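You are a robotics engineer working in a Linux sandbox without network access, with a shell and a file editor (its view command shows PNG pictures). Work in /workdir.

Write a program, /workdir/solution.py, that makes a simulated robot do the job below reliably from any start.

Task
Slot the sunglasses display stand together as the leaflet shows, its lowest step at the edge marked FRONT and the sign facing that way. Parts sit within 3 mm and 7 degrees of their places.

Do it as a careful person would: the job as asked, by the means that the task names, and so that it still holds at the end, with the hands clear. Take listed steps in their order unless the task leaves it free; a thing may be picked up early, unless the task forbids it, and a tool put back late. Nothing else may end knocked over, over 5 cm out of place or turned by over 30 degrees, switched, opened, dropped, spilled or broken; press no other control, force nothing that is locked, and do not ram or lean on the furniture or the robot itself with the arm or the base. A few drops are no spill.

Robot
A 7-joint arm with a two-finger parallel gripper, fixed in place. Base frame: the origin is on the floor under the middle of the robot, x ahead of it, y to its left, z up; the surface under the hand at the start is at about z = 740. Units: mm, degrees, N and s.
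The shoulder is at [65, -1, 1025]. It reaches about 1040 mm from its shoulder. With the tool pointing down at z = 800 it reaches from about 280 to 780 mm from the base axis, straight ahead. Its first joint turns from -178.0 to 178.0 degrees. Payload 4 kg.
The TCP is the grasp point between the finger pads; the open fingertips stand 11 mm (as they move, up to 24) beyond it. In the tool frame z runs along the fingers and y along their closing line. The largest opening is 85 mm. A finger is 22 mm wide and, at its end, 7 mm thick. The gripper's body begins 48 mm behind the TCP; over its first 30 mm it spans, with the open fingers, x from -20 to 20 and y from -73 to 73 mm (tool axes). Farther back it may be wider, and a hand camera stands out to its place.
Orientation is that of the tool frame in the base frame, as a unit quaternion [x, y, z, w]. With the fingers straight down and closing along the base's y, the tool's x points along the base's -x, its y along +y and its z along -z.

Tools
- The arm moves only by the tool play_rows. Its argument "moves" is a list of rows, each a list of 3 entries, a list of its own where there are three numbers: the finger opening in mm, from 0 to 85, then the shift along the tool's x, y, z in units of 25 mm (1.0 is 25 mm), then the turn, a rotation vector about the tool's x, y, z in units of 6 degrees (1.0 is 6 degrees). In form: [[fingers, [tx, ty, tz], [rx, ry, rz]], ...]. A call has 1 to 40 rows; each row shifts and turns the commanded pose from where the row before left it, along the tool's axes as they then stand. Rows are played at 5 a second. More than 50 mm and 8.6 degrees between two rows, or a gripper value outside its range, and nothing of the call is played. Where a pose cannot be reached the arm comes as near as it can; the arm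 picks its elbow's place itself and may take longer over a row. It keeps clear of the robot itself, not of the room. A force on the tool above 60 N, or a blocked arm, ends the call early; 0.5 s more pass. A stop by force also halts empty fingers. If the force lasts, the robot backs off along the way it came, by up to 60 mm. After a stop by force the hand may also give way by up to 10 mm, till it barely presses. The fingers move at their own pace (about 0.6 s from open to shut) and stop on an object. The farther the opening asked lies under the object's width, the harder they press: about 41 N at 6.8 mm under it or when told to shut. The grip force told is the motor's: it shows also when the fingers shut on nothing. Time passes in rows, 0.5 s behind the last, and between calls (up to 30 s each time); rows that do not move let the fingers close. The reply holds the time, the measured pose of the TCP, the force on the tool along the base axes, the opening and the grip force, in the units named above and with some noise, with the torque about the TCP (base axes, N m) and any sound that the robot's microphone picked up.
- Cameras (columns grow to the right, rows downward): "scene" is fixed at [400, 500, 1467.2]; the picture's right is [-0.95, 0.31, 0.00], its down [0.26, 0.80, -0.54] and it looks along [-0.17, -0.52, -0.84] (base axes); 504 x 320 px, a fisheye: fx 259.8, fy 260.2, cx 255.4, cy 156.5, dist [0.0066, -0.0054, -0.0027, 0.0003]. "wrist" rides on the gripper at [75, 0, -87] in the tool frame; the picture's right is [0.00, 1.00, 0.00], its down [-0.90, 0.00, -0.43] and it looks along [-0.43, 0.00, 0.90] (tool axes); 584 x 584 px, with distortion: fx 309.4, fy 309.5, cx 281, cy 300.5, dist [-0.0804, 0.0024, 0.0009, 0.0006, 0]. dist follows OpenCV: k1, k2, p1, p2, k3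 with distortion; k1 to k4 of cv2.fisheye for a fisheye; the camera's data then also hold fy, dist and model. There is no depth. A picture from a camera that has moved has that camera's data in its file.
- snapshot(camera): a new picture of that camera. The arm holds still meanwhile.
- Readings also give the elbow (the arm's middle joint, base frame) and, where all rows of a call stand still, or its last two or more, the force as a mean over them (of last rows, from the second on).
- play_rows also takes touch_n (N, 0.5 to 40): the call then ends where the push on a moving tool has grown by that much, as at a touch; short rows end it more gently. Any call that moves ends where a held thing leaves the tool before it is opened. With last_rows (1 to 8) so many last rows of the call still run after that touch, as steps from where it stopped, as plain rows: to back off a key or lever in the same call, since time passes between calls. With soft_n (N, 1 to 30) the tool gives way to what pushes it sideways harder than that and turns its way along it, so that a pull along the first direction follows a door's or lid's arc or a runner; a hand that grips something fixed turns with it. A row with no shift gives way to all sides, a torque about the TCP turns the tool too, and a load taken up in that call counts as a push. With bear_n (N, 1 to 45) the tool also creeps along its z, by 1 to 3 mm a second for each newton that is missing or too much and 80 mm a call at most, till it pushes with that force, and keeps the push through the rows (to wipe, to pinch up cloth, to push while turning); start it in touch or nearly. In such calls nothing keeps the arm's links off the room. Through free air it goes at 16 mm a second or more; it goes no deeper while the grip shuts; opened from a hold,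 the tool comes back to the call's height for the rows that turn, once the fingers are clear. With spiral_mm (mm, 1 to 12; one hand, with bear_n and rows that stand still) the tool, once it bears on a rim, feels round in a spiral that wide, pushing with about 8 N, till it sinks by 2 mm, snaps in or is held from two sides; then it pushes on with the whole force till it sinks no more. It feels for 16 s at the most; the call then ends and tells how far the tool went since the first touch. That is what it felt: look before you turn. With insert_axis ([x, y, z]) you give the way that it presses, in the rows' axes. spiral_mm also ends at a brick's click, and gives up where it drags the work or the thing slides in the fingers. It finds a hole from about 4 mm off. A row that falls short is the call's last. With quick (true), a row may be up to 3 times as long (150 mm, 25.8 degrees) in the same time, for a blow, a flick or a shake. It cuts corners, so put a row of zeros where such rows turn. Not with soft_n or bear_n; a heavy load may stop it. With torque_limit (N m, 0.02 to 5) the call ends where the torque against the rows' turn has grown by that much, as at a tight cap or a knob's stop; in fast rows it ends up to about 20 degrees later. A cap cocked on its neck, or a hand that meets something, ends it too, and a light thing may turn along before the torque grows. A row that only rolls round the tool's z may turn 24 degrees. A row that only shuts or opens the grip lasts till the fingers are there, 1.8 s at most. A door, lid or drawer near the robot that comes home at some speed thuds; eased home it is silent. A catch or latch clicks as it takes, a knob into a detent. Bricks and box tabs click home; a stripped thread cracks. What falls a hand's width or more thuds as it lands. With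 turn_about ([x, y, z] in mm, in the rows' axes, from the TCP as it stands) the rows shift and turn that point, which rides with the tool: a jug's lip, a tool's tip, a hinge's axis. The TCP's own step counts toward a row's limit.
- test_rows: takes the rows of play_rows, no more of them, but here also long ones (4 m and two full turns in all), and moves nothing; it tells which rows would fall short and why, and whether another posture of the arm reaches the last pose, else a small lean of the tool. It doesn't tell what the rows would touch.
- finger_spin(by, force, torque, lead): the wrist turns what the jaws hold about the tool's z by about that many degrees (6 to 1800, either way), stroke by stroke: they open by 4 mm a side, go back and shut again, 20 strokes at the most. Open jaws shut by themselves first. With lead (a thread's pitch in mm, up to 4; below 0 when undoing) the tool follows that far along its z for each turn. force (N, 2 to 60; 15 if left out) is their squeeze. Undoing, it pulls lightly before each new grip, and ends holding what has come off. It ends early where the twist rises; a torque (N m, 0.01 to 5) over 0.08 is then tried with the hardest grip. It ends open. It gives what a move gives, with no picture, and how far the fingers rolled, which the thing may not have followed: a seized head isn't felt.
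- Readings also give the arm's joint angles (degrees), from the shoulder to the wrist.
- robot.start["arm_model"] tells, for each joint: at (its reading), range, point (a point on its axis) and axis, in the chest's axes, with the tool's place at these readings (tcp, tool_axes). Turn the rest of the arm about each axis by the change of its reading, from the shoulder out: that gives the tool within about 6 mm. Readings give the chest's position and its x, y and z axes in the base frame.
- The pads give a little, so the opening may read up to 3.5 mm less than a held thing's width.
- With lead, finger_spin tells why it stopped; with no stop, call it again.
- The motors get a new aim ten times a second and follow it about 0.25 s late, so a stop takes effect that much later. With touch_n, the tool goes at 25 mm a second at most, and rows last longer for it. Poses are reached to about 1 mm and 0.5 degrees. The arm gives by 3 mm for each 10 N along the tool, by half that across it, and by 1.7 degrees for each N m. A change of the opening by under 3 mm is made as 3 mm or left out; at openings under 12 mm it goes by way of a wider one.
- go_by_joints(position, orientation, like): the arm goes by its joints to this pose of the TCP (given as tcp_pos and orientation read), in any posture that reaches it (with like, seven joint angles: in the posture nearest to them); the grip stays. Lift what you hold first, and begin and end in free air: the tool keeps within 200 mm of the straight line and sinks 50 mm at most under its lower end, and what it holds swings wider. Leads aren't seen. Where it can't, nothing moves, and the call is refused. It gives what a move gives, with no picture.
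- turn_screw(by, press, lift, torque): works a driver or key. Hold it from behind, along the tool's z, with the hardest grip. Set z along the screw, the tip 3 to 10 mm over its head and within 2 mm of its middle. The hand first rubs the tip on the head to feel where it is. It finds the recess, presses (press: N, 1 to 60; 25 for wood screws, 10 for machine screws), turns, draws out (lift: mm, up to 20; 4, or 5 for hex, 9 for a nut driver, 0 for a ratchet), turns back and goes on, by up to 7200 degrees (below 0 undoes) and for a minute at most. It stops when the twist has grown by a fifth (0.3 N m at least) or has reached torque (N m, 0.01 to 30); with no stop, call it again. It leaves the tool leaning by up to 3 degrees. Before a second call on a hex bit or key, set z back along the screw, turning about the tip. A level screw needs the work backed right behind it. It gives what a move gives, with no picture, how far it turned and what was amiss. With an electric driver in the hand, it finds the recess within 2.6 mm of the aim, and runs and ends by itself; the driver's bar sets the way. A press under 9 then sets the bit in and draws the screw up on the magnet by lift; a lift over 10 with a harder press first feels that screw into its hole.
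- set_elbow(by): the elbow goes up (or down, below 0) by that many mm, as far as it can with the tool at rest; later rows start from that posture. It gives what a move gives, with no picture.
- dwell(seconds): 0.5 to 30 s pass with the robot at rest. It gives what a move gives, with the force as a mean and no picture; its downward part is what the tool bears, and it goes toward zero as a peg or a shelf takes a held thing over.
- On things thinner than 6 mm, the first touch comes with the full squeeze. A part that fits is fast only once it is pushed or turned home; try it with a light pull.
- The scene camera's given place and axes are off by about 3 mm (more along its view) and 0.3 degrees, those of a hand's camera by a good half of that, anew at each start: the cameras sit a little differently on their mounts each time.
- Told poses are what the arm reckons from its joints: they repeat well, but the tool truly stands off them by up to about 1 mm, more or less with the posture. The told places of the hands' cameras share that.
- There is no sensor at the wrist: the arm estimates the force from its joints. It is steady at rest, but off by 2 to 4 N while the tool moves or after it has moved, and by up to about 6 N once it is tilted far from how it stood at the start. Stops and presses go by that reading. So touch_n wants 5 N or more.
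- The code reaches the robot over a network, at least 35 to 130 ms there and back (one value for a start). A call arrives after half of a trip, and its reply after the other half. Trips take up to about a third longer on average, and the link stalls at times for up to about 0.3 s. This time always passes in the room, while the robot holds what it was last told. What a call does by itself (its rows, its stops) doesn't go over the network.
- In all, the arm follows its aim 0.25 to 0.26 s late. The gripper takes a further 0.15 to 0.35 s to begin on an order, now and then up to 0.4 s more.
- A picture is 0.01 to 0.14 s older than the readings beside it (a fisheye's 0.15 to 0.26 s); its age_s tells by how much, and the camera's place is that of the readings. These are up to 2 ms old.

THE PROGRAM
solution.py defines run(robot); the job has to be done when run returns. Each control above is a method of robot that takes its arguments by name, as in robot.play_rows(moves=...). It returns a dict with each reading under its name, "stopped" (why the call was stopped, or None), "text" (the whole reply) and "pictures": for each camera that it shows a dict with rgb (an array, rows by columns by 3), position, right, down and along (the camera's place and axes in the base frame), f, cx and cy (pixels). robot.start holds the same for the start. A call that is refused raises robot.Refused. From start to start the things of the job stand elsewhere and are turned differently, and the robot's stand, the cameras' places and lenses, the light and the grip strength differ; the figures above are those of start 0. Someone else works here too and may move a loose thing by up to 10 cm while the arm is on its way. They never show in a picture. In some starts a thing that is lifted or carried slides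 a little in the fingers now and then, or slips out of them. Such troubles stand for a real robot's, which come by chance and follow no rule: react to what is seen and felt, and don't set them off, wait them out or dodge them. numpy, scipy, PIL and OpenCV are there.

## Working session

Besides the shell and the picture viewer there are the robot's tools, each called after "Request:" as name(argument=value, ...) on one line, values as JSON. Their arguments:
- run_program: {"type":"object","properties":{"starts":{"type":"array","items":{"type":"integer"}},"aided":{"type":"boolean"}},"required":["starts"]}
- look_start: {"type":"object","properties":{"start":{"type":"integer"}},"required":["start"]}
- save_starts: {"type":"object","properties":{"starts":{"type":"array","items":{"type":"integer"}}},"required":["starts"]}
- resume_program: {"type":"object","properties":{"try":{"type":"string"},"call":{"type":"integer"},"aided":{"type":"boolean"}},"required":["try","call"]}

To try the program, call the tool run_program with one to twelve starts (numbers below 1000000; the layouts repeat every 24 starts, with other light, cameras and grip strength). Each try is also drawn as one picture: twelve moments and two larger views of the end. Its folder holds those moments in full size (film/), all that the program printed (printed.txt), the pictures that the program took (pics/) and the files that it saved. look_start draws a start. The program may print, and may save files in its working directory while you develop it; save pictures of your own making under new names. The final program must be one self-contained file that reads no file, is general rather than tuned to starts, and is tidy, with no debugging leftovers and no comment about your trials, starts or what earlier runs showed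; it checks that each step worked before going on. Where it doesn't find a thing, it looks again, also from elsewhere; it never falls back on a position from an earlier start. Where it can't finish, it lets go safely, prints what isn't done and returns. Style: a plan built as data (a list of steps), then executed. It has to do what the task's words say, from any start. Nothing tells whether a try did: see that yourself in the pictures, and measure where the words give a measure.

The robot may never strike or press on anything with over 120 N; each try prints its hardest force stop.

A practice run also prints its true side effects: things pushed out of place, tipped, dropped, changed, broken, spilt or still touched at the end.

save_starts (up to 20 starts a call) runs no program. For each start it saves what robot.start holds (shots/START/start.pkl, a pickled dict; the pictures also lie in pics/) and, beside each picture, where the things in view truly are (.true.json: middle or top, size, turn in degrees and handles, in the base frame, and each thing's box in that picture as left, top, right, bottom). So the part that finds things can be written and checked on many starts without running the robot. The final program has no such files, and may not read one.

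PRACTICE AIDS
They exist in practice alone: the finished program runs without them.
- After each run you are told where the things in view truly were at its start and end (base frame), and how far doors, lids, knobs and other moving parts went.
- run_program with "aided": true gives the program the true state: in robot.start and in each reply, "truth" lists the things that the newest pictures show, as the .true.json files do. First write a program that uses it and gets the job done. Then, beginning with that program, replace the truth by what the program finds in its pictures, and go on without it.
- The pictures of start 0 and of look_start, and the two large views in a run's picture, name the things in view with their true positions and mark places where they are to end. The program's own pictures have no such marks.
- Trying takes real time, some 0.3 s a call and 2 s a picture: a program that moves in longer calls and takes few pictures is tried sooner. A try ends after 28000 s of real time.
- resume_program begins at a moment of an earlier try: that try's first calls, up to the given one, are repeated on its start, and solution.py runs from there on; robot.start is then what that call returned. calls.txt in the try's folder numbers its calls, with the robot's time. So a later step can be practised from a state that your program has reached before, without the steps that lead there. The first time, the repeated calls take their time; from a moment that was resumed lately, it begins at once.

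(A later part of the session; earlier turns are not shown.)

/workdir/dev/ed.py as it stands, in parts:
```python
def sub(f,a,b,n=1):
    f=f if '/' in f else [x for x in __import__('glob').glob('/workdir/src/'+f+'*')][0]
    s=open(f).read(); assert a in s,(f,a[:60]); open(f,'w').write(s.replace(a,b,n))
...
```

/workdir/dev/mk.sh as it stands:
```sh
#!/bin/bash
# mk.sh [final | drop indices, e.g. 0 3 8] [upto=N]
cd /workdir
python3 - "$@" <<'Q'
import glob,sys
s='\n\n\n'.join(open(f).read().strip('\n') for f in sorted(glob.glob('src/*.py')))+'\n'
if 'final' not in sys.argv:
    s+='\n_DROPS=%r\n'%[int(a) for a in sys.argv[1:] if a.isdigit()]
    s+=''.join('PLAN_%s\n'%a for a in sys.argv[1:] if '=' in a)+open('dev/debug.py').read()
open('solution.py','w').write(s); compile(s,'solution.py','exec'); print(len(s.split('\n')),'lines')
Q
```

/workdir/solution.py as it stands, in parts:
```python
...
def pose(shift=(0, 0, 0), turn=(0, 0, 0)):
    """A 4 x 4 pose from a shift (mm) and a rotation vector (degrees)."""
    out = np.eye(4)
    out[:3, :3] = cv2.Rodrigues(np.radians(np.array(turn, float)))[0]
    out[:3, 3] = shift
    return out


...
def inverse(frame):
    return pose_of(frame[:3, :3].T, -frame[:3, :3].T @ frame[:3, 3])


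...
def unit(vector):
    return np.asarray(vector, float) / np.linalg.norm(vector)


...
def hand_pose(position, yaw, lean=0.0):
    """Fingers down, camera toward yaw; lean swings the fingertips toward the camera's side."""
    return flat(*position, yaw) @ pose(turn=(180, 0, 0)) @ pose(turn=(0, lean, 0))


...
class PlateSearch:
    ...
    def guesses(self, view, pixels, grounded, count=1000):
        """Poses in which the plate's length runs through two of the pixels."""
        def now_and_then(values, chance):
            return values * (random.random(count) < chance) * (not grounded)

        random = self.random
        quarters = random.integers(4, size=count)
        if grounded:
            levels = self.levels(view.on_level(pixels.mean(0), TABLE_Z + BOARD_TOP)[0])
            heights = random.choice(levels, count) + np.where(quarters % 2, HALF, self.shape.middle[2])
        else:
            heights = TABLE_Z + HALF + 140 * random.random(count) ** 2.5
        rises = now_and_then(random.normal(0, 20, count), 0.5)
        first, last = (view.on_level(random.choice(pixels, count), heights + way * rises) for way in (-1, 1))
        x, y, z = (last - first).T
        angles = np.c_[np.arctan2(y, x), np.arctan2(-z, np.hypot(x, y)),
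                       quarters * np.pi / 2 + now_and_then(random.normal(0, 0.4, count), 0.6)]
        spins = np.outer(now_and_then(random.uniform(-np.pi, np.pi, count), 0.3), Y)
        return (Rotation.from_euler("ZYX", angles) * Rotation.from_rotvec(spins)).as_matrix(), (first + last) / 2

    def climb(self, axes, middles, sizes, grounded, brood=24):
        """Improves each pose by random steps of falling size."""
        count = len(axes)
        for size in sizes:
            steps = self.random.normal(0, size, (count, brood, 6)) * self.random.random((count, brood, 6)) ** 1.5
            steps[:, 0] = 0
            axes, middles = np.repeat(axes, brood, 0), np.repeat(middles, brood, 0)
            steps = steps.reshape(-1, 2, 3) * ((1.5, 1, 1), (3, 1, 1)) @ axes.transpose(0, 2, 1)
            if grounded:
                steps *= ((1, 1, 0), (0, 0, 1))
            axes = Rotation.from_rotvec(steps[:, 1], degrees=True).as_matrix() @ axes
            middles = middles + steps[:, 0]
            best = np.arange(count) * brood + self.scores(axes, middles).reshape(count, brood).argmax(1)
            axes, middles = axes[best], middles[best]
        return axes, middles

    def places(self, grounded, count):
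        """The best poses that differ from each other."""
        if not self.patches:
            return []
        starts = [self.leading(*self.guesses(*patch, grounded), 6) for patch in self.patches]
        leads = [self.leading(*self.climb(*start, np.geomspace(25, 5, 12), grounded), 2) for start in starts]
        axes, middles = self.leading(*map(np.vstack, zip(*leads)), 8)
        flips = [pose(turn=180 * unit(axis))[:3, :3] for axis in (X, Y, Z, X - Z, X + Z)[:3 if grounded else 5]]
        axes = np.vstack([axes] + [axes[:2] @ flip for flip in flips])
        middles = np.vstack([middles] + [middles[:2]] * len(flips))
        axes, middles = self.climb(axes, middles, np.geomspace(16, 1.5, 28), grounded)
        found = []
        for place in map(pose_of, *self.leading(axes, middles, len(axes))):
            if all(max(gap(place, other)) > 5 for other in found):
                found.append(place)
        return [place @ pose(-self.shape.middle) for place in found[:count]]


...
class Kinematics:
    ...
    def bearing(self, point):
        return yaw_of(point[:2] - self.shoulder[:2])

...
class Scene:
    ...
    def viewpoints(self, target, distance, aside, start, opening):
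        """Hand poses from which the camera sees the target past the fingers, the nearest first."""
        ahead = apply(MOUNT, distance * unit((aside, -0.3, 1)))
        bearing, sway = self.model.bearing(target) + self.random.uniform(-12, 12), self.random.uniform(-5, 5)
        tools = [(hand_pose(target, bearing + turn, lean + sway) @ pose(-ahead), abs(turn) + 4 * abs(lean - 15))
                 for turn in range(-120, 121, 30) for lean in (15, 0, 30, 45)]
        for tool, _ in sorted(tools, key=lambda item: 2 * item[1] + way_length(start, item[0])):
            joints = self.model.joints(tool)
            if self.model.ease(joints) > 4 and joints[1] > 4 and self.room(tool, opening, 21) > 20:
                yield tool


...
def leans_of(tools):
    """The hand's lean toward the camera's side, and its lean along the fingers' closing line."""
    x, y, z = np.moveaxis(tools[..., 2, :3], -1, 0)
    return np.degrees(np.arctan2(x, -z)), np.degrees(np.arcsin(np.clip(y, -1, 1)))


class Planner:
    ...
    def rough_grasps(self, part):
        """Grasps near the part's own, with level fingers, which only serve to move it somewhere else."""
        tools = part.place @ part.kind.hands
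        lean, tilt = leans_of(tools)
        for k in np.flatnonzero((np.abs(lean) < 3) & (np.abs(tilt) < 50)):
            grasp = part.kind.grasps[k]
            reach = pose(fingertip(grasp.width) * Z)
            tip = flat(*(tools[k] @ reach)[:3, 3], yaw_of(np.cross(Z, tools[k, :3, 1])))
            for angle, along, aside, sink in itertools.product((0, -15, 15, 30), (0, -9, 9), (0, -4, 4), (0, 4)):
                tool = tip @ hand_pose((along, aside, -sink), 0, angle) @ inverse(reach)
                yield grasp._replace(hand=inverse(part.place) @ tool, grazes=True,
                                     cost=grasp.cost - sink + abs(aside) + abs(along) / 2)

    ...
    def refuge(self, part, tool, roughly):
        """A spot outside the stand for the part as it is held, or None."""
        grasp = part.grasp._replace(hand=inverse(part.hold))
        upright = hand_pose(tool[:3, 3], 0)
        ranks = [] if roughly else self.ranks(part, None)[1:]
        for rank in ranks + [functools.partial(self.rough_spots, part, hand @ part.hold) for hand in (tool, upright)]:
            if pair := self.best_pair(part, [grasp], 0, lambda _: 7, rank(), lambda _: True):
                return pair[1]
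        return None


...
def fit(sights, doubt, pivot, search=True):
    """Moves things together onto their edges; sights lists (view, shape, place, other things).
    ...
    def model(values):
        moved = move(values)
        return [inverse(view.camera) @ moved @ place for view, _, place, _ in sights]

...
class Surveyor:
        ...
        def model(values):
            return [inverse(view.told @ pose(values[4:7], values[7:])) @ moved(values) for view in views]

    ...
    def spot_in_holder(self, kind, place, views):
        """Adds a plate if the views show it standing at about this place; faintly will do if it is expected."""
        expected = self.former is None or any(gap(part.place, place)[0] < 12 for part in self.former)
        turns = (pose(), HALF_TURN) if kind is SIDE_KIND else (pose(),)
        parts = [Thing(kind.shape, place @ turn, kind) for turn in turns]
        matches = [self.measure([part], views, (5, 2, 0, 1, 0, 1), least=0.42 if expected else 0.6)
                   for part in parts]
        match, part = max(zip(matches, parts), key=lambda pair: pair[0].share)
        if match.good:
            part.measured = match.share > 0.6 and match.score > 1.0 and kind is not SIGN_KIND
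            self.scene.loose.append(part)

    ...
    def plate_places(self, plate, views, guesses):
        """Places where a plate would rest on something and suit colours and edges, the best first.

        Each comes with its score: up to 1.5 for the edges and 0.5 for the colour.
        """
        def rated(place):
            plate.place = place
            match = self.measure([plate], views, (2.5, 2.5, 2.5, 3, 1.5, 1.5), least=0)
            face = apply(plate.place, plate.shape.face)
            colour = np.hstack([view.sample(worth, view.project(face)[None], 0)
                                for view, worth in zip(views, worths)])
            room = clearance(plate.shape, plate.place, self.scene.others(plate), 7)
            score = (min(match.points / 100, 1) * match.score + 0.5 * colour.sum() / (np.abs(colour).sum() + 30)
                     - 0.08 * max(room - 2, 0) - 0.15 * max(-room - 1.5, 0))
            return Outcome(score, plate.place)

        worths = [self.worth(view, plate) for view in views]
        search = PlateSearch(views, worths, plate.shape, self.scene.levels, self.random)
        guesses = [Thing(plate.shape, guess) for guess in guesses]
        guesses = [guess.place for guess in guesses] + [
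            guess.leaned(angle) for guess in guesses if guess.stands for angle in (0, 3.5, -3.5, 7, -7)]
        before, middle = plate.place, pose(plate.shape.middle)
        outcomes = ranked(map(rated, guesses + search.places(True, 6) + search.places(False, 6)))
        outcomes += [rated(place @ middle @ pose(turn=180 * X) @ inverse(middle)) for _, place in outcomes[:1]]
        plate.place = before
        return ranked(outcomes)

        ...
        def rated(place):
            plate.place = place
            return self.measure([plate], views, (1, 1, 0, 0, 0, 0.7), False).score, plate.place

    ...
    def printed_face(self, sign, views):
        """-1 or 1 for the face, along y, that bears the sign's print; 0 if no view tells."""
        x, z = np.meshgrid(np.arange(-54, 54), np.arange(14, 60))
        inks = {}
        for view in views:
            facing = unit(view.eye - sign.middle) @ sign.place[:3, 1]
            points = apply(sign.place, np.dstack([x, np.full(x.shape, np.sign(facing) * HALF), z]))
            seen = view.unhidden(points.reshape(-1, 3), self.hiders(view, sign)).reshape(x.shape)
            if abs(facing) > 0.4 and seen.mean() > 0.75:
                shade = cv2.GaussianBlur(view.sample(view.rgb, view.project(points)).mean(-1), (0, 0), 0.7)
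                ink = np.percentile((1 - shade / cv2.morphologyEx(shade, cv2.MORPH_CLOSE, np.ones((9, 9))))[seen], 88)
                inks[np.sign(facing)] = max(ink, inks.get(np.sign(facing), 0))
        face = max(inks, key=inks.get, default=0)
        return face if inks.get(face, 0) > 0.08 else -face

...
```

```bash
cd /workdir; cat src/70_job.py; cat dev/ed.py dev/debug.py
```

```text
# ---------------------------------------------------------------- building

MOVES_PER_STEP = 24
TROUBLES_PER_STEP = 14
TIME_LIMIT = 4000.0
# Where a part is tried, one after the other: along its length and across it.
STAND_NUDGES = ((0, 0), (0, 0), (0.9, 0.6), (-0.9, -0.6), (0.9, -0.6), (-0.9, 0.6))
HOLDER_NUDGES = [(0, across) for across in (0, 0.9, -0.9, 1.8, -1.8, 2.7, -2.7)]


class Builder:
    """Carries out the steps of a plan."""

    def __init__(self, robot):
        self.arm = Arm(robot)
        self.scene = Scene(self.arm.model)
        self.planner = Planner(self.scene)
        self.eyes = Surveyor(self.arm, self.scene)
        self.failures = (Trouble, robot.Refused, ValueError, LookupError, cv2.error)

    def undone(self, plan):
        return [step for step in plan if step.name not in self.scene.built]

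    def carry_out(self, plan):
        """Works on the first step that is not done, until a look at the whole stand finds none."""
        moves, troubles, surveyed = collections.Counter(), collections.Counter(), False
        while self.undone(plan) or not surveyed:
            step = (self.undone(plan) or plan[-1:])[0]
            if (moves[step.name] == MOVES_PER_STEP or troubles[step.name] == TROUBLES_PER_STEP
                    or self.arm.reading["clock"] > TIME_LIMIT):
                return
            try:
                if surveyed:
                    moves[step.name] += 1
                    self.advance(step)
                    surveyed = bool(self.undone(plan))
                else:
                    self.free_hand()
                    self.eyes.survey()
                    surveyed = True
            except self.failures as trouble:
                print(f"{step.name}: {trouble}")
                troubles[step.name] += 1
                surveyed = False

    def advance(self, step):
        """Moves the step's part once: into the stand, or to where it can be grasped better."""
        scene = self.scene
        if scene.missing(step.kind) > 0:
            raise Trouble(f"a {step.kind.name} is not in sight")
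        parts = sorted((part for part in scene.loose if part.kind is step.kind),
                       key=lambda part: (part.upright, np.linalg.norm(part.middle - scene.base.middle)))
        for part in self.planner.blockers(step) or parts:
            self.study(part)
            if part.kind is step.kind and scene.is_home(step, part.place):
                return self.accept(part, step)
            if transfer := self.planner.transfer(part, step):
                return self.carry(part, transfer)
        raise Trouble(f"there is no way to take the {step.kind.name}")

    def carry(self, part, transfer):
        """Takes a part to a spot; hand poses that lead to trouble are shunned from then on."""
        hand, spot = transfer.grasp.hand, transfer.spot
        tools = [part.place @ hand]
        try:
            if self.reach_for(part, transfer):
                self.take(part, transfer)
                tools.append(spot.place @ hand)
                self.put(part, spot)
        except self.failures:
            self.planner.shunned += tools
            raise
        if spot.rough:
            self.planner.shunned += tools

    def study(self, part):
        """Looks closely at a part and at its neighbours, as far as they are only roughly known."""
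        for other in [other for other in self.scene.loose if not other.measured]:
            if other is part or clearance(other.shape, other.place, [(part.shape, part.place)], 40) < 35:
                self.eyes.inspect(other)

    def accept(self, part, step):
        """Counts a part to the stand once a picture shows it in its place."""
        self.scene.loose.remove(part)
        part.step, self.scene.built[step.name] = step, part
        if not self.eyes.confirm(part, [self.arm.look()]):
            del self.scene.built[step.name]
            self.scene.loose.append(part)
            raise Trouble(f"the {part.kind.name} does not sit in its place")
        self.planner.shunned.clear()

    # ---- taking a part

    def reach_for(self, part, transfer):
        """Brings the open hand near the part; tells whether a last look bears the grasp out."""
        (grasp, lift, _, tip), planned = transfer, part.place
        self.arm.grip(grasp.opening)
        self.eyes.travel(planned @ tip @ grasp.hand @ pose(-APPROACH * Z))
        view = self.arm.look()
        in_holder = part.upright and part.shape is not REST
        doubt = (3, 2.5, 0.1, 1, 0.1, 1) if in_holder else (0.8, 0.8, 0.15, 0.2, 0.2, 0.8)
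        match = self.eyes.measure([part], [view], doubt, least=0.55)
        part.measured = match.good and match.score > 0.8
        self.eyes.watch_rests(view)
        return (part in self.scene.loose and part.measured and gap(planned, part.place)[0] < 8
                and self.planner.station_room(part, part.place @ tip, grasp, lift) > 0.5)

    def take(self, part, transfer):
        """Grips the part and lifts it; a leaning plate is first set upright, lest it jam in its slot."""
        (grasp, lift, spot, tip), arm, scene = transfer, self.arm, self.scene
        tool = part.place @ tip @ grasp.hand
        arm.move(tool @ pose(-46 * Z))
        arm.feel(tool, 4.5)
        if gap(arm.tool, tool)[0] > 2.5:
            raise Trouble(f"the fingers met something on the way to the {part.kind.name}")
        if grasp.grazes:
            self.graze(grasp)
        arm.grip(0)
        scene.loose.remove(part)
        part.grasp, part.hold, scene.load = grasp, inverse(arm.tool) @ part.place @ tip, part
        if spot.rough:
            part.grasp = grasp._replace(width=max(round(arm.opening), 2 * HALF))
        else:
            part.hold[1, 3] -= (part.hold @ grasp.hand)[1, 3]
        self.expect_load()
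        if part.stands and not grasp.grazes and gap(tip, pose())[1] < 1:
            arm.feel(part.leaned(0) @ inverse(part.hold), 2, 2 * TOUCH)
        self.lift(part, lift)
        self.expect_load()

    def lift(self, part, shift):
        """Lifts a gripped part, and puts it back if it is caught or takes its holder along."""
        arm, start = self.arm, self.arm.aim
        holders = [thing for thing in self.scene.fixtures.values() if thing.shape in TOPS and part.stands
                   and clearance(part.shape, part.place, [(thing.shape, thing.place)], 3) < 2]
        if part.on_end:
            arm.play([start @ pose(aside * Y) for aside in (2, 2, -2, -2, 1.2, -1.2, 0)])
        shares = (0.25, 0.5, 0.75, 1) if part.on_end else (1,)
        if (any(arm.feel(shifted(start, share * shift), 6, 2 * TOUCH) for share in shares)
                or any(self.eyes.has_moved(holder, arm.look()) for holder in holders)):
            arm.feel(start, 4, 2 * TOUCH)
            self.release(part)
            raise Trouble(f"the {part.kind.name} is caught on something")

    def graze(self, grasp):
        """Feels for the ground, and sets the fingers so that they close just above it."""
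        arm, growth = self.arm, fingertip(grasp.width) - fingertip(grasp.opening)
        arm.feel(shifted(arm.aim @ pose(growth * Z), -5 * Z), 1.5)
        arm.settle(shifted(arm.tool @ pose(-growth * Z), 0.7 * Z))

    def expect_load(self):
        part = self.scene.load
        if not self.arm.holds(part.grasp.width):
            raise Trouble(f"the {part.kind.name} is not in the fingers")

    def release(self, part):
        self.arm.grip(part.grasp.opening)
        self.arm.rest(1.0)
        part.place, part.measured, self.scene.load = self.arm.tool @ part.hold, False, None
        self.scene.loose.append(part)
        self.arm.reach(self.arm.aim @ pose(-APPROACH * Z), 12)

    # ---- putting a part in or down

    def measure_hold(self, part, view):
        """Finds how the part sits in the fingers, between which it may have slid or turned."""
        hiders, pivot, outcomes, points = self.eyes.hiders(view, part), view.tool @ pose(10 * Z), [], 0
        for slide, turn, start in ((0.15, 0.6, 0), (1.2, 2, 0), (5, 6, 0), (5, 6, 15), (5, 6, -15)):
            place = pivot @ pose(turn=start * Y) @ inverse(pivot) @ view.tool @ part.hold
            move, match = fit([(view, part.shape, place, hiders)], (slide, 0.25, slide, 0.5, turn, 0.4), pivot)
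            points = points or match.points or 1
            score = ((match.share + 0.3 * match.worst) * min(match.points / points, 1) ** 0.4
                     - 0.04 * min(len(outcomes), 3))
            outcomes.append(Outcome(score, inverse(view.tool) @ move @ place))
            if score > 1.12 or len(outcomes) == 3 and ranked(outcomes)[0].score > 0.9:
                break
        score, hold = ranked(outcomes)[0]
        if score < 0.6:
            raise Trouble(f"the {part.kind.name} does not show in the fingers")
        part.hold = hold

    def measure_spot(self, spot, view):
        """Corrects the places of the things that make up a spot, as this view shows them."""
        carriers = [thing for thing, _ in spot.ties]
        if spot.step:
            if not self.eyes.measure(self.scene.stand, [view], (1.5, 1.5, 0, 0, 0, 0.5), least=0.5).good:
                raise Trouble("the stand is not where it was")
        elif spot.entry and self.eyes.has_moved(carriers[0], view):
            raise Trouble("the holder is not where it was")
        for part in [thing for thing in carriers if thing.step]:
            self.eyes.measure([part], [view], (0.4, 0.4, 0, 0, 0, 0), search=False)

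    def aim_at(self, part, spot):
        """Holds the part just over its spot, as the camera shows both."""
        for _ in range(4):
            self.eyes.travel(shifted(spot.place, spot.rise) @ inverse(part.hold))
            self.expect_load()
            view = self.arm.look()
            self.measure_hold(part, view)
            self.measure_spot(spot, view)
            distance, angle = gap(view.tool @ part.hold, shifted(spot.place, spot.rise))
            if distance < 3.5 and angle < 2:
                return
        raise Trouble(f"the {part.kind.name} does not come to rest over its place")

    def lower(self, home, spot):
        """Feels the held part down, with a light push wherever it stops; tells whether it went in.

        The height is judged loosely, since a picture tells least how deep the part sits in the fingers.
        """
        arm, lowest = self.arm, home[2, 3] - 12
        for _ in range(5):
            if not arm.feel(shifted(arm.aim, (lowest - arm.aim[2, 3]) * Z)):
                return False
            stop = arm.tool[2, 3]
            arm.glide(shifted(arm.aim, -4 * Z), 1.5)
            sunk = stop - arm.tool[2, 3]
            arm.glide(shifted(arm.aim, (arm.tool[2, 3] - 0.7 - arm.aim[2, 3]) * Z), 3)
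            if sunk < 1.2 or arm.tool[2, 3] < lowest:
                break
        return lowest < arm.tool[2, 3] < home[2, 3] + max(0.4 * spot.entry, 6)

    def let_down(self, part):
        """Lets go of the part on whatever is below it, once that bears it."""
        arm = self.arm
        if not arm.feel(shifted(arm.aim, (TABLE_Z - arm.aim[2, 3]) * Z), 4):
            arm.stuck = True
            raise Trouble(f"the {part.kind.name} cannot be set down here")
        arm.glide(shifted(arm.aim, Z), 3)
        self.release(part)

    def put(self, part, spot):
        arm = self.arm
        if spot.rough:
            self.eyes.travel(shifted(spot.place, spot.rise) @ inverse(part.hold))
            return self.let_down(part)
        for nudge in STAND_NUDGES if spot.step else HOLDER_NUDGES:
            self.aim_at(part, spot)
            home = spot.place @ pose((*nudge, 0)) @ inverse(part.hold)
            above = shifted(home, (spot.entry + 5) * Z)
            arm.move(shifted(home, spot.rise), 6)
            if not arm.feel(above, 4):
                arm.settle(above)
            if self.lower(home, spot) or not spot.entry:
                self.release(part)
                part.place = spot.place
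                if spot.step:
                    self.accept(part, spot.step)
                return
            self.expect_load()
            arm.move(shifted(arm.aim, (home[2, 3] - arm.aim[2, 3]) * Z + spot.rise), 5)
        raise Trouble(f"the {part.kind.name} does not go into its place")

    # ---- getting out of trouble

    def free_hand(self):
        """Puts away whatever the hand holds, and gets it clear of the things around it."""
        arm, scene = self.arm, self.scene
        if scene.load and not arm.holds(scene.load.grasp.width):
            arm.grip(min(max(arm.opening + 10, scene.load.grasp.opening), 85))
            scene.load = None
        if part := scene.load:
            with contextlib.suppress(Trouble):
                self.measure_hold(part, arm.look())
            spot = self.planner.refuge(part, arm.tool, part.setbacks > 0)
            part.setbacks += 1
            if spot is None or part.setbacks > 3:
                if arm.stuck:
                    self.eyes.unwind()
                self.let_down(part)
            else:
                self.put(part, spot)
        elif scene.table_frame is not None and scene.room(arm.aim, arm.opening, WAY_ROOM) < WAY_ROOM:
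            arm.glide(arm.aim @ pose(-40 * Z), 8, touch_n=2 * TOUCH)
        arm.grip(LOOKING_OPENING)

    def withdraw(self):
        """Puts away or sets down anything still held, and takes the hand up."""
        arm, scene = self.arm, self.scene
        for _ in range(6):
            with contextlib.suppress(*self.failures):
                self.free_hand()
                if arm.tool[2, 3] < TABLE_Z + 250:
                    self.eyes.look_at(scene.base.middle, 440)
                return
        arm.grip(scene.load.grasp.opening if scene.load else arm.order)


def run(robot):
    builder = Builder(robot)
    builder.carry_out(PLAN)
    builder.withdraw()
    undone = [step.name for step in builder.undone(PLAN)]
    print("Not done: " + ", ".join(undone) if undone else "The stand is built.")
def sub(f,a,b,n=1):
    f=f if '/' in f else [x for x in __import__('glob').glob('/workdir/src/'+f+'*')][0]
    s=open(f).read(); assert a in s,(f,a[:60]); open(f,'w').write(s.replace(a,b,n))
def cut(f,a,b,new):
    f=f if '/' in f else [x for x in __import__('glob').glob('/workdir/src/'+f+'*')][0]
    s=open(f).read(); i=s.index(a); j=s.index(b,i) if b else len(s); open(f,'w').write(s[:i]+new+s[j:])


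# ================= development wrapper (not part of the final program)
import pickle, sys, time, traceback
np.set_printoptions(precision=2,suppress=True,linewidth=200)
_LOG=[]; _SHOTS=[]; _B=[None]
_NAMES={id(v):k for k,v in list(globals().items()) if isinstance(v,Shape)}
def _who(d=2,n=3):
    out=[]; f=sys._getframe(d)
    while f and len(out)<n:
        if not f.f_code.co_name.startswith(('_','<')): out.append(f.f_code.co_name)
        f=f.f_back
    return '<'.join(out)
def _log(*a): _LOG.append(f"{_B[0].arm.reading['clock'] if _B[0] else 0:6.1f} "+' '.join(str(x) for x in a))
def _wrap(cls,name,after,before=None):
    old=getattr(cls,name)
    def _new(self,*a,**k):
        if before: before(self,*a,**k)
        t=time.process_time(); r=old(self,*a,**k); t=time.process_time()-t
        after(self,r,*a,**k)
        if t>3: _log('  slow',name,round(t,1))
        return r
    setattr(cls,name,_new)
def _a_look(self,v):
    sc=_B[0].scene; v.index=len(_SHOTS)
    th=[(_NAMES[id(t.shape)],t.place,t.kind.name if t.kind else '',t in sc.loose) for t in [*sc.fixtures.values(),*sc.loose,*sc.built.values()]]
    _SHOTS.append(dict(tag=_who(),rgb=v.rgb.astype('u1'),camera=v.camera,tool=v.tool,opening=v.opening,things=th,load=(_NAMES[id(sc.load.shape)],sc.load.hold) if sc.load else None,truth=_T[0],extent=sc.table_extent))
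    _log(f'look#{v.index}',_who())
_T=[None]
_wrap(Arm,'look',_a_look)
def _a_play(self,r,poses,**o):
    rd=self.reading
    if r or o or _who(2,4).count('lower') or rd.get('sound') or 'sound' in rd['text']:
        _log('  play',_who(2,3),len(poses),(r or '')[:70],'z %.1f'%self.tool[2,3],'aim %.1f'%poses[-1][2,3],'F',rd['force'],'w',self.opening,rd['finger_force'],[l for l in rd['text'].split('\n') if 'sound' in l or 'heard' in l])
_wrap(Arm,'play',_a_play)
_wrap(Arm,'grip',lambda s,r,o:_log('  grip',o,'->',s.opening,s.reading['finger_force']))
def _a_move(s,r,*a,**k):
    if abs(s.reading['joint angles'][2])>45: _log('  q3',s.reading['joint angles'],_who())
_wrap(Arm,'move',_a_move)
_wrap(Arm,'reach',lambda s,r,g,*a:r or _log('  NOT REACHED',_who(),np.round(gap(s.tool,g),1),s.tool[:3,3],g[:3,3],s.joints,s.model.joints(g),s.reading['text'].split('\n')[-1][:150]))
_wrap(Arm,'swing',lambda s,r,g,*a:_log('  swing' if r else '  NO SWING',_who(2,1),np.round(gap(s.tool,g),1),s.joints.round(),'' if r else s.model.joints(g).round()))
_wrap(Arm,'follow',lambda s,r,p:_log('  went',len(p),s.tool[:3,3].round(),'q',np.round(s.reading['joint angles']),'w',s.opening))
_wrap(Surveyor,'measure',lambda s,m,things,views,*a,**k:_who(2,1) not in ('settle_rest','plate_places') and _log('  fit',_who(2,1),_NAMES[id(things[0].shape)],len(things),m.values,round(m.points),round(m.share,2),round(m.worst,2),'ok' if m.good else 'BAD'))
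_wrap(Surveyor,'calibrate',lambda s,r:_log('  calib',s.arm.correction[:3,3],turn_of(s.arm.correction),s.scene.base.place[:3,3],round(yaw_of(s.scene.base.place[:,0]),1)))
_wrap(Surveyor,'survey',lambda s,r:_log('  survey',[(n,t.place[:2,3].round().tolist(),round(yaw_of(t.place[:,0]))) for n,t in s.scene.fixtures.items()][2:],[(t.kind.name,t.middle.round().tolist()) for t in s.scene.loose],s.scene.table_extent.round().ravel()))
_wrap(Surveyor,'settle_rest',lambda s,r,rest,v,b:_log('  settle',rest.kind.name,r,rest.middle.round(1),'up',rest.place[2,:3]))
_wrap(Surveyor,'settle_plate',lambda s,r,rest,b:_log('  settle',rest.kind.name,r,rest.middle.round(1),'up',rest.place[2,:3]))
_wrap(Surveyor,'plate_places',lambda s,r,p,v,g:_log('  plate_places',p.kind.name,len(v),[round(float(x),2) for x,_ in r[:3]],*((apply(r[0][1],p.shape.middle).round(1),r[0][1][2,:3]) if r else ())))
_wrap(Surveyor,'shows_home',lambda s,r,p,v:r or _log('  NOT shown home',p.step.name,len(v)))
_wrap(Surveyor,'unwind',lambda s,r:_log('UNWOUND',np.round(s.arm.reading['joint angles'])),lambda s:_log('unwinding',np.round(s.arm.reading['joint angles'])))
_wrap(Builder,'graze',lambda s,r,g:_log('  grazed z %.1f'%s.arm.tool[2,3],s.arm.reading['force']))
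_wrap(Scene,'path',lambda *a,**k:None)
def _a_tr(s,r,part,step):
    if not r: return _log('no transfer',step.name)
    g,lift,spot,tip=r
    if gap(tip,pose())[1]>1: _log('TIP',turn_of(tip))
    _log('transfer',step.name,'lean',np.round(leans_of(part.place@g.hand)),'>',np.round(leans_of(spot.place@g.hand)),'w',g.width,g.opening,'tcp in part',g.hand[:3,3].round(),'lift',lift.round(),'to','ROUGH' if spot.rough else 'stand' if spot.step else 'holder' if spot.entry else 'table',spot.place[:3,3].round(),'up',spot.place[2,:3].round(1))
_wrap(Planner,'transfer',_a_tr)
_wrap(Builder,'reach_for',lambda s,r,*a:_log('  took',r))
_H=[None]
def _a_hold(s,r,part,v):
    e=part.hold@inverse(_H[0]); c=pose(10*Z); e=inverse(c)@e@c; _log('  hold',e[:3,3],turn_of(e))
_wrap(Builder,'measure_hold',_a_hold,lambda s,part,v:_H.__setitem__(0,part.hold))
_fit=fit
def fit(*a,**k):
    r=_fit(*a,**k)
    if 'measure_hold' in _who(1,2): _log('  fit hold',r[1].values,round(r[1].points),round(r[1].share,2),round(r[1].worst,2))
    return r
_wrap(Builder,'lower',lambda s,r,home,spot:_log('  lower',r,'above home %.1f'%(s.arm.tool[2,3]-home[2,3])))
_wrap(Builder,'accept',lambda s,r,part,step:_log('DONE',step.name))
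_wrap(Builder,'__init__',lambda s,r,robot:_B.__setitem__(0,s))
if 'PLAN_upto' in globals():
    _co=Builder.carry_out; Builder.carry_out=lambda s,plan:_co(s,plan[:PLAN_upto])
_follow=Arm.follow
def _dropping(self,path):
    b=_B[0]; k=len(b.scene.built)
    if b.scene.load and k in _DROPS and gap(self.aim,path[-1])[0]>40:
        _DROPS.remove(k); r=np.random.default_rng(int(abs(self.tool[0,3]*1000))%100000+k)
        pts=[self.aim]+path; L=np.cumsum([0]+[gap(a,c)[0] for a,c in zip(pts,pts[1:])]); u=r.uniform(0.05,0.95)*L[-1]; i=np.searchsorted(L,u)
        at=between(pts[i-1],pts[i],(u-L[i-1])/(L[i]-L[i-1])); tilt=r.normal(0,1,3)*(4,4,0)
        at=shifted(at,6*Z)@pose(turn=tilt); _follow(self,path[:i-1]+[at]); self.order=min(b.scene.load.grasp.width+14,85)
        d=unit(pts[i][:3,3]-pts[i-1][:3,3]+1e-3)*(1,1,0)
        self.play([shifted(at,d*s) for s in (0,0,6,14,20)])
        self.grip(0); _log('DROPPED at',self.tool[:3,3].round(),'%.2f'%(u/L[-1])); raise Trouble('dropped for practice')
    return _follow(self,path)
Arm.follow=_dropping
_ti=Trouble.__init__
def _tinit(self,*a): _ti(self,*a); _log('TROUBLE',_who(2,4),*a)
Trouble.__init__=_tinit
_run=run
def run(robot):
    snap=robot.snapshot
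    def _snap(**k):
        r=snap(**k); _T[0]=r.get('truth'); return r
    robot.snapshot=_snap
    try: _run(robot)
    except BaseException: _log('CRASH',traceback.format_exc()); raise
    finally:
        _log('END',len(_B[0].scene.built))
        open('log.txt','w').write('\n'.join(_LOG)+'\n'); pickle.dump(_SHOTS,open('shots.pkl','wb'))
```

```bash
cd /workdir; cp -r src src_v7; cd dev; cat > e.py <<'E'
from ed import *
sub('35','''        return (Rotation.from_euler("ZYX", angles) * Rotation.from_rotvec(spins)).as_matrix(), (first + last) / 2
''','''        turns = Rotation.from_euler("ZYX", angles) * Rotation.from_rotvec(spins)
        return turns.as_matrix(), (first + last) / 2
''')
sub('35','''            steps = self.random.normal(0, size, (count, brood, 6)) * self.random.random((count, brood, 6)) ** 1.5
''','''            steps = self.random.normal(0, size, (count, brood, 6))
            steps *= self.random.random(steps.shape) ** 1.5
''')
sub('35','''        flips = [pose(turn=180 * unit(axis))[:3, :3] for axis in (X, Y, Z, X - Z, X + Z)[:3 if grounded else 5]]
''','''        hinges = (X, Y, Z) if grounded else (X, Y, Z, X - Z, X + Z)
        flips = [pose(turn=180 * unit(hinge))[:3, :3] for hinge in hinges]
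''')
sub('50','''        bearing, sway = self.model.bearing(target) + self.random.uniform(-12, 12), self.random.uniform(-5, 5)
        tools = [(hand_pose(target, bearing + turn, lean + sway) @ pose(-ahead), abs(turn) + 4 * abs(lean - 15))
                 for turn in range(-120, 121, 30) for lean in (15, 0, 30, 45)]
''','''        bearing = self.model.bearing(target) + self.random.uniform(-12, 12)
        sway = self.random.uniform(-5, 5)
        tools = [(hand_pose(target, bearing + turn, lean + sway) @ pose(-ahead),
                  abs(turn) + 4 * abs(lean - 15))
                 for turn in range(-120, 121, 30) for lean in (15, 0, 30, 45)]
''')
sub('55','''            for angle, along, aside, sink in itertools.product((0, -15, 15, 30), (0, -9, 9), (0, -4, 4), (0, 4)):
''','''            for angle, along, aside, sink in variations:
''')
sub('55','''        lean, tilt = leans_of(tools)
        for k in np.flatnonzero(''','''        lean, tilt = leans_of(tools)
        variations = list(itertools.product((0, -15, 15, 30), (0, -9, 9), (0, -4, 4), (0, 4)))
        for k in np.flatnonzero(''')
sub('55','''        for rank in ranks + [functools.partial(self.rough_spots, part, hand @ part.hold) for hand in (tool, upright)]:
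''','''        ranks += [functools.partial(self.rough_spots, part, hand @ part.hold) for hand in (tool, upright)]
        for rank in ranks:
''')
sub('60','''"""Adds a plate if the views show it standing at about this place; faintly will do if it is expected."""''','''"""Adds a plate if the views show it at about this place; faintly will do if it is expected."""''')
sub('60','''        outcomes += [rated(place @ middle @ pose(turn=180 * X) @ inverse(middle)) for _, place in outcomes[:1]]
''','''        flip = middle @ pose(turn=180 * X) @ inverse(middle)
        outcomes += [rated(place @ flip) for _, place in outcomes[:1]]
''')
sub('60','''                ink = np.percentile((1 - shade / cv2.morphologyEx(shade, cv2.MORPH_CLOSE, np.ones((9, 9))))[seen], 88)
''','''                blank = cv2.morphologyEx(shade, cv2.MORPH_CLOSE, np.ones((9, 9)))
                ink = np.percentile((1 - shade / blank)[seen], 88)
''')
sub('70','''            move, match = fit([(view, part.shape, place, hiders)], (slide, 0.25, slide, 0.5, turn, 0.4), pivot)
''','''            doubt = (slide, 0.25, slide, 0.5, turn, 0.4)
            move, match = fit([(view, part.shape, place, hiders)], doubt, pivot)
''')
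E
python3 e.py; cd ..; grep -n '.\{111,\}' src/*.py; dev/mk.sh; python3 -m pyflakes solution.py 2>&1 | head; cat dev/sum.py
```

```text
2487 lines
python3.13: No module named pyflakes
import sys,glob,re,pickle
for d in sorted(glob.glob('/workdir/runs/'+sys.argv[1]+'*')):
    try: L=open(d+'/log.txt').read().split('\n')
    except Exception: print(d,'no log'); continue
    low=[l.split()[-1] for l in L if ' lower ' in l and 'above' in l]
    print(d.split('/')[-1],' '.join(L[-2].split()),'looks',sum('look#' in l for l in L),'takes',sum(' took ' in l for l in L),'lower',' '.join(low))
    prev=None;n=0
    for l in L:
        if any(k in l for k in ('TROUBLE','CRASH','DROPPED','took False','Error')+tuple(sys.argv[2:])) and 'for practice' not in l:
            t=re.sub(r'\s+',' ',l).replace('<carry_out','').replace('<run','').replace('; the commanded pose is now the measured one','')
            if t.split()[1:]!=prev and n<(40 if sys.argv[2:] else 12): print('   ',t[:170]); n+=1
            prev=t.split()[1:]
```

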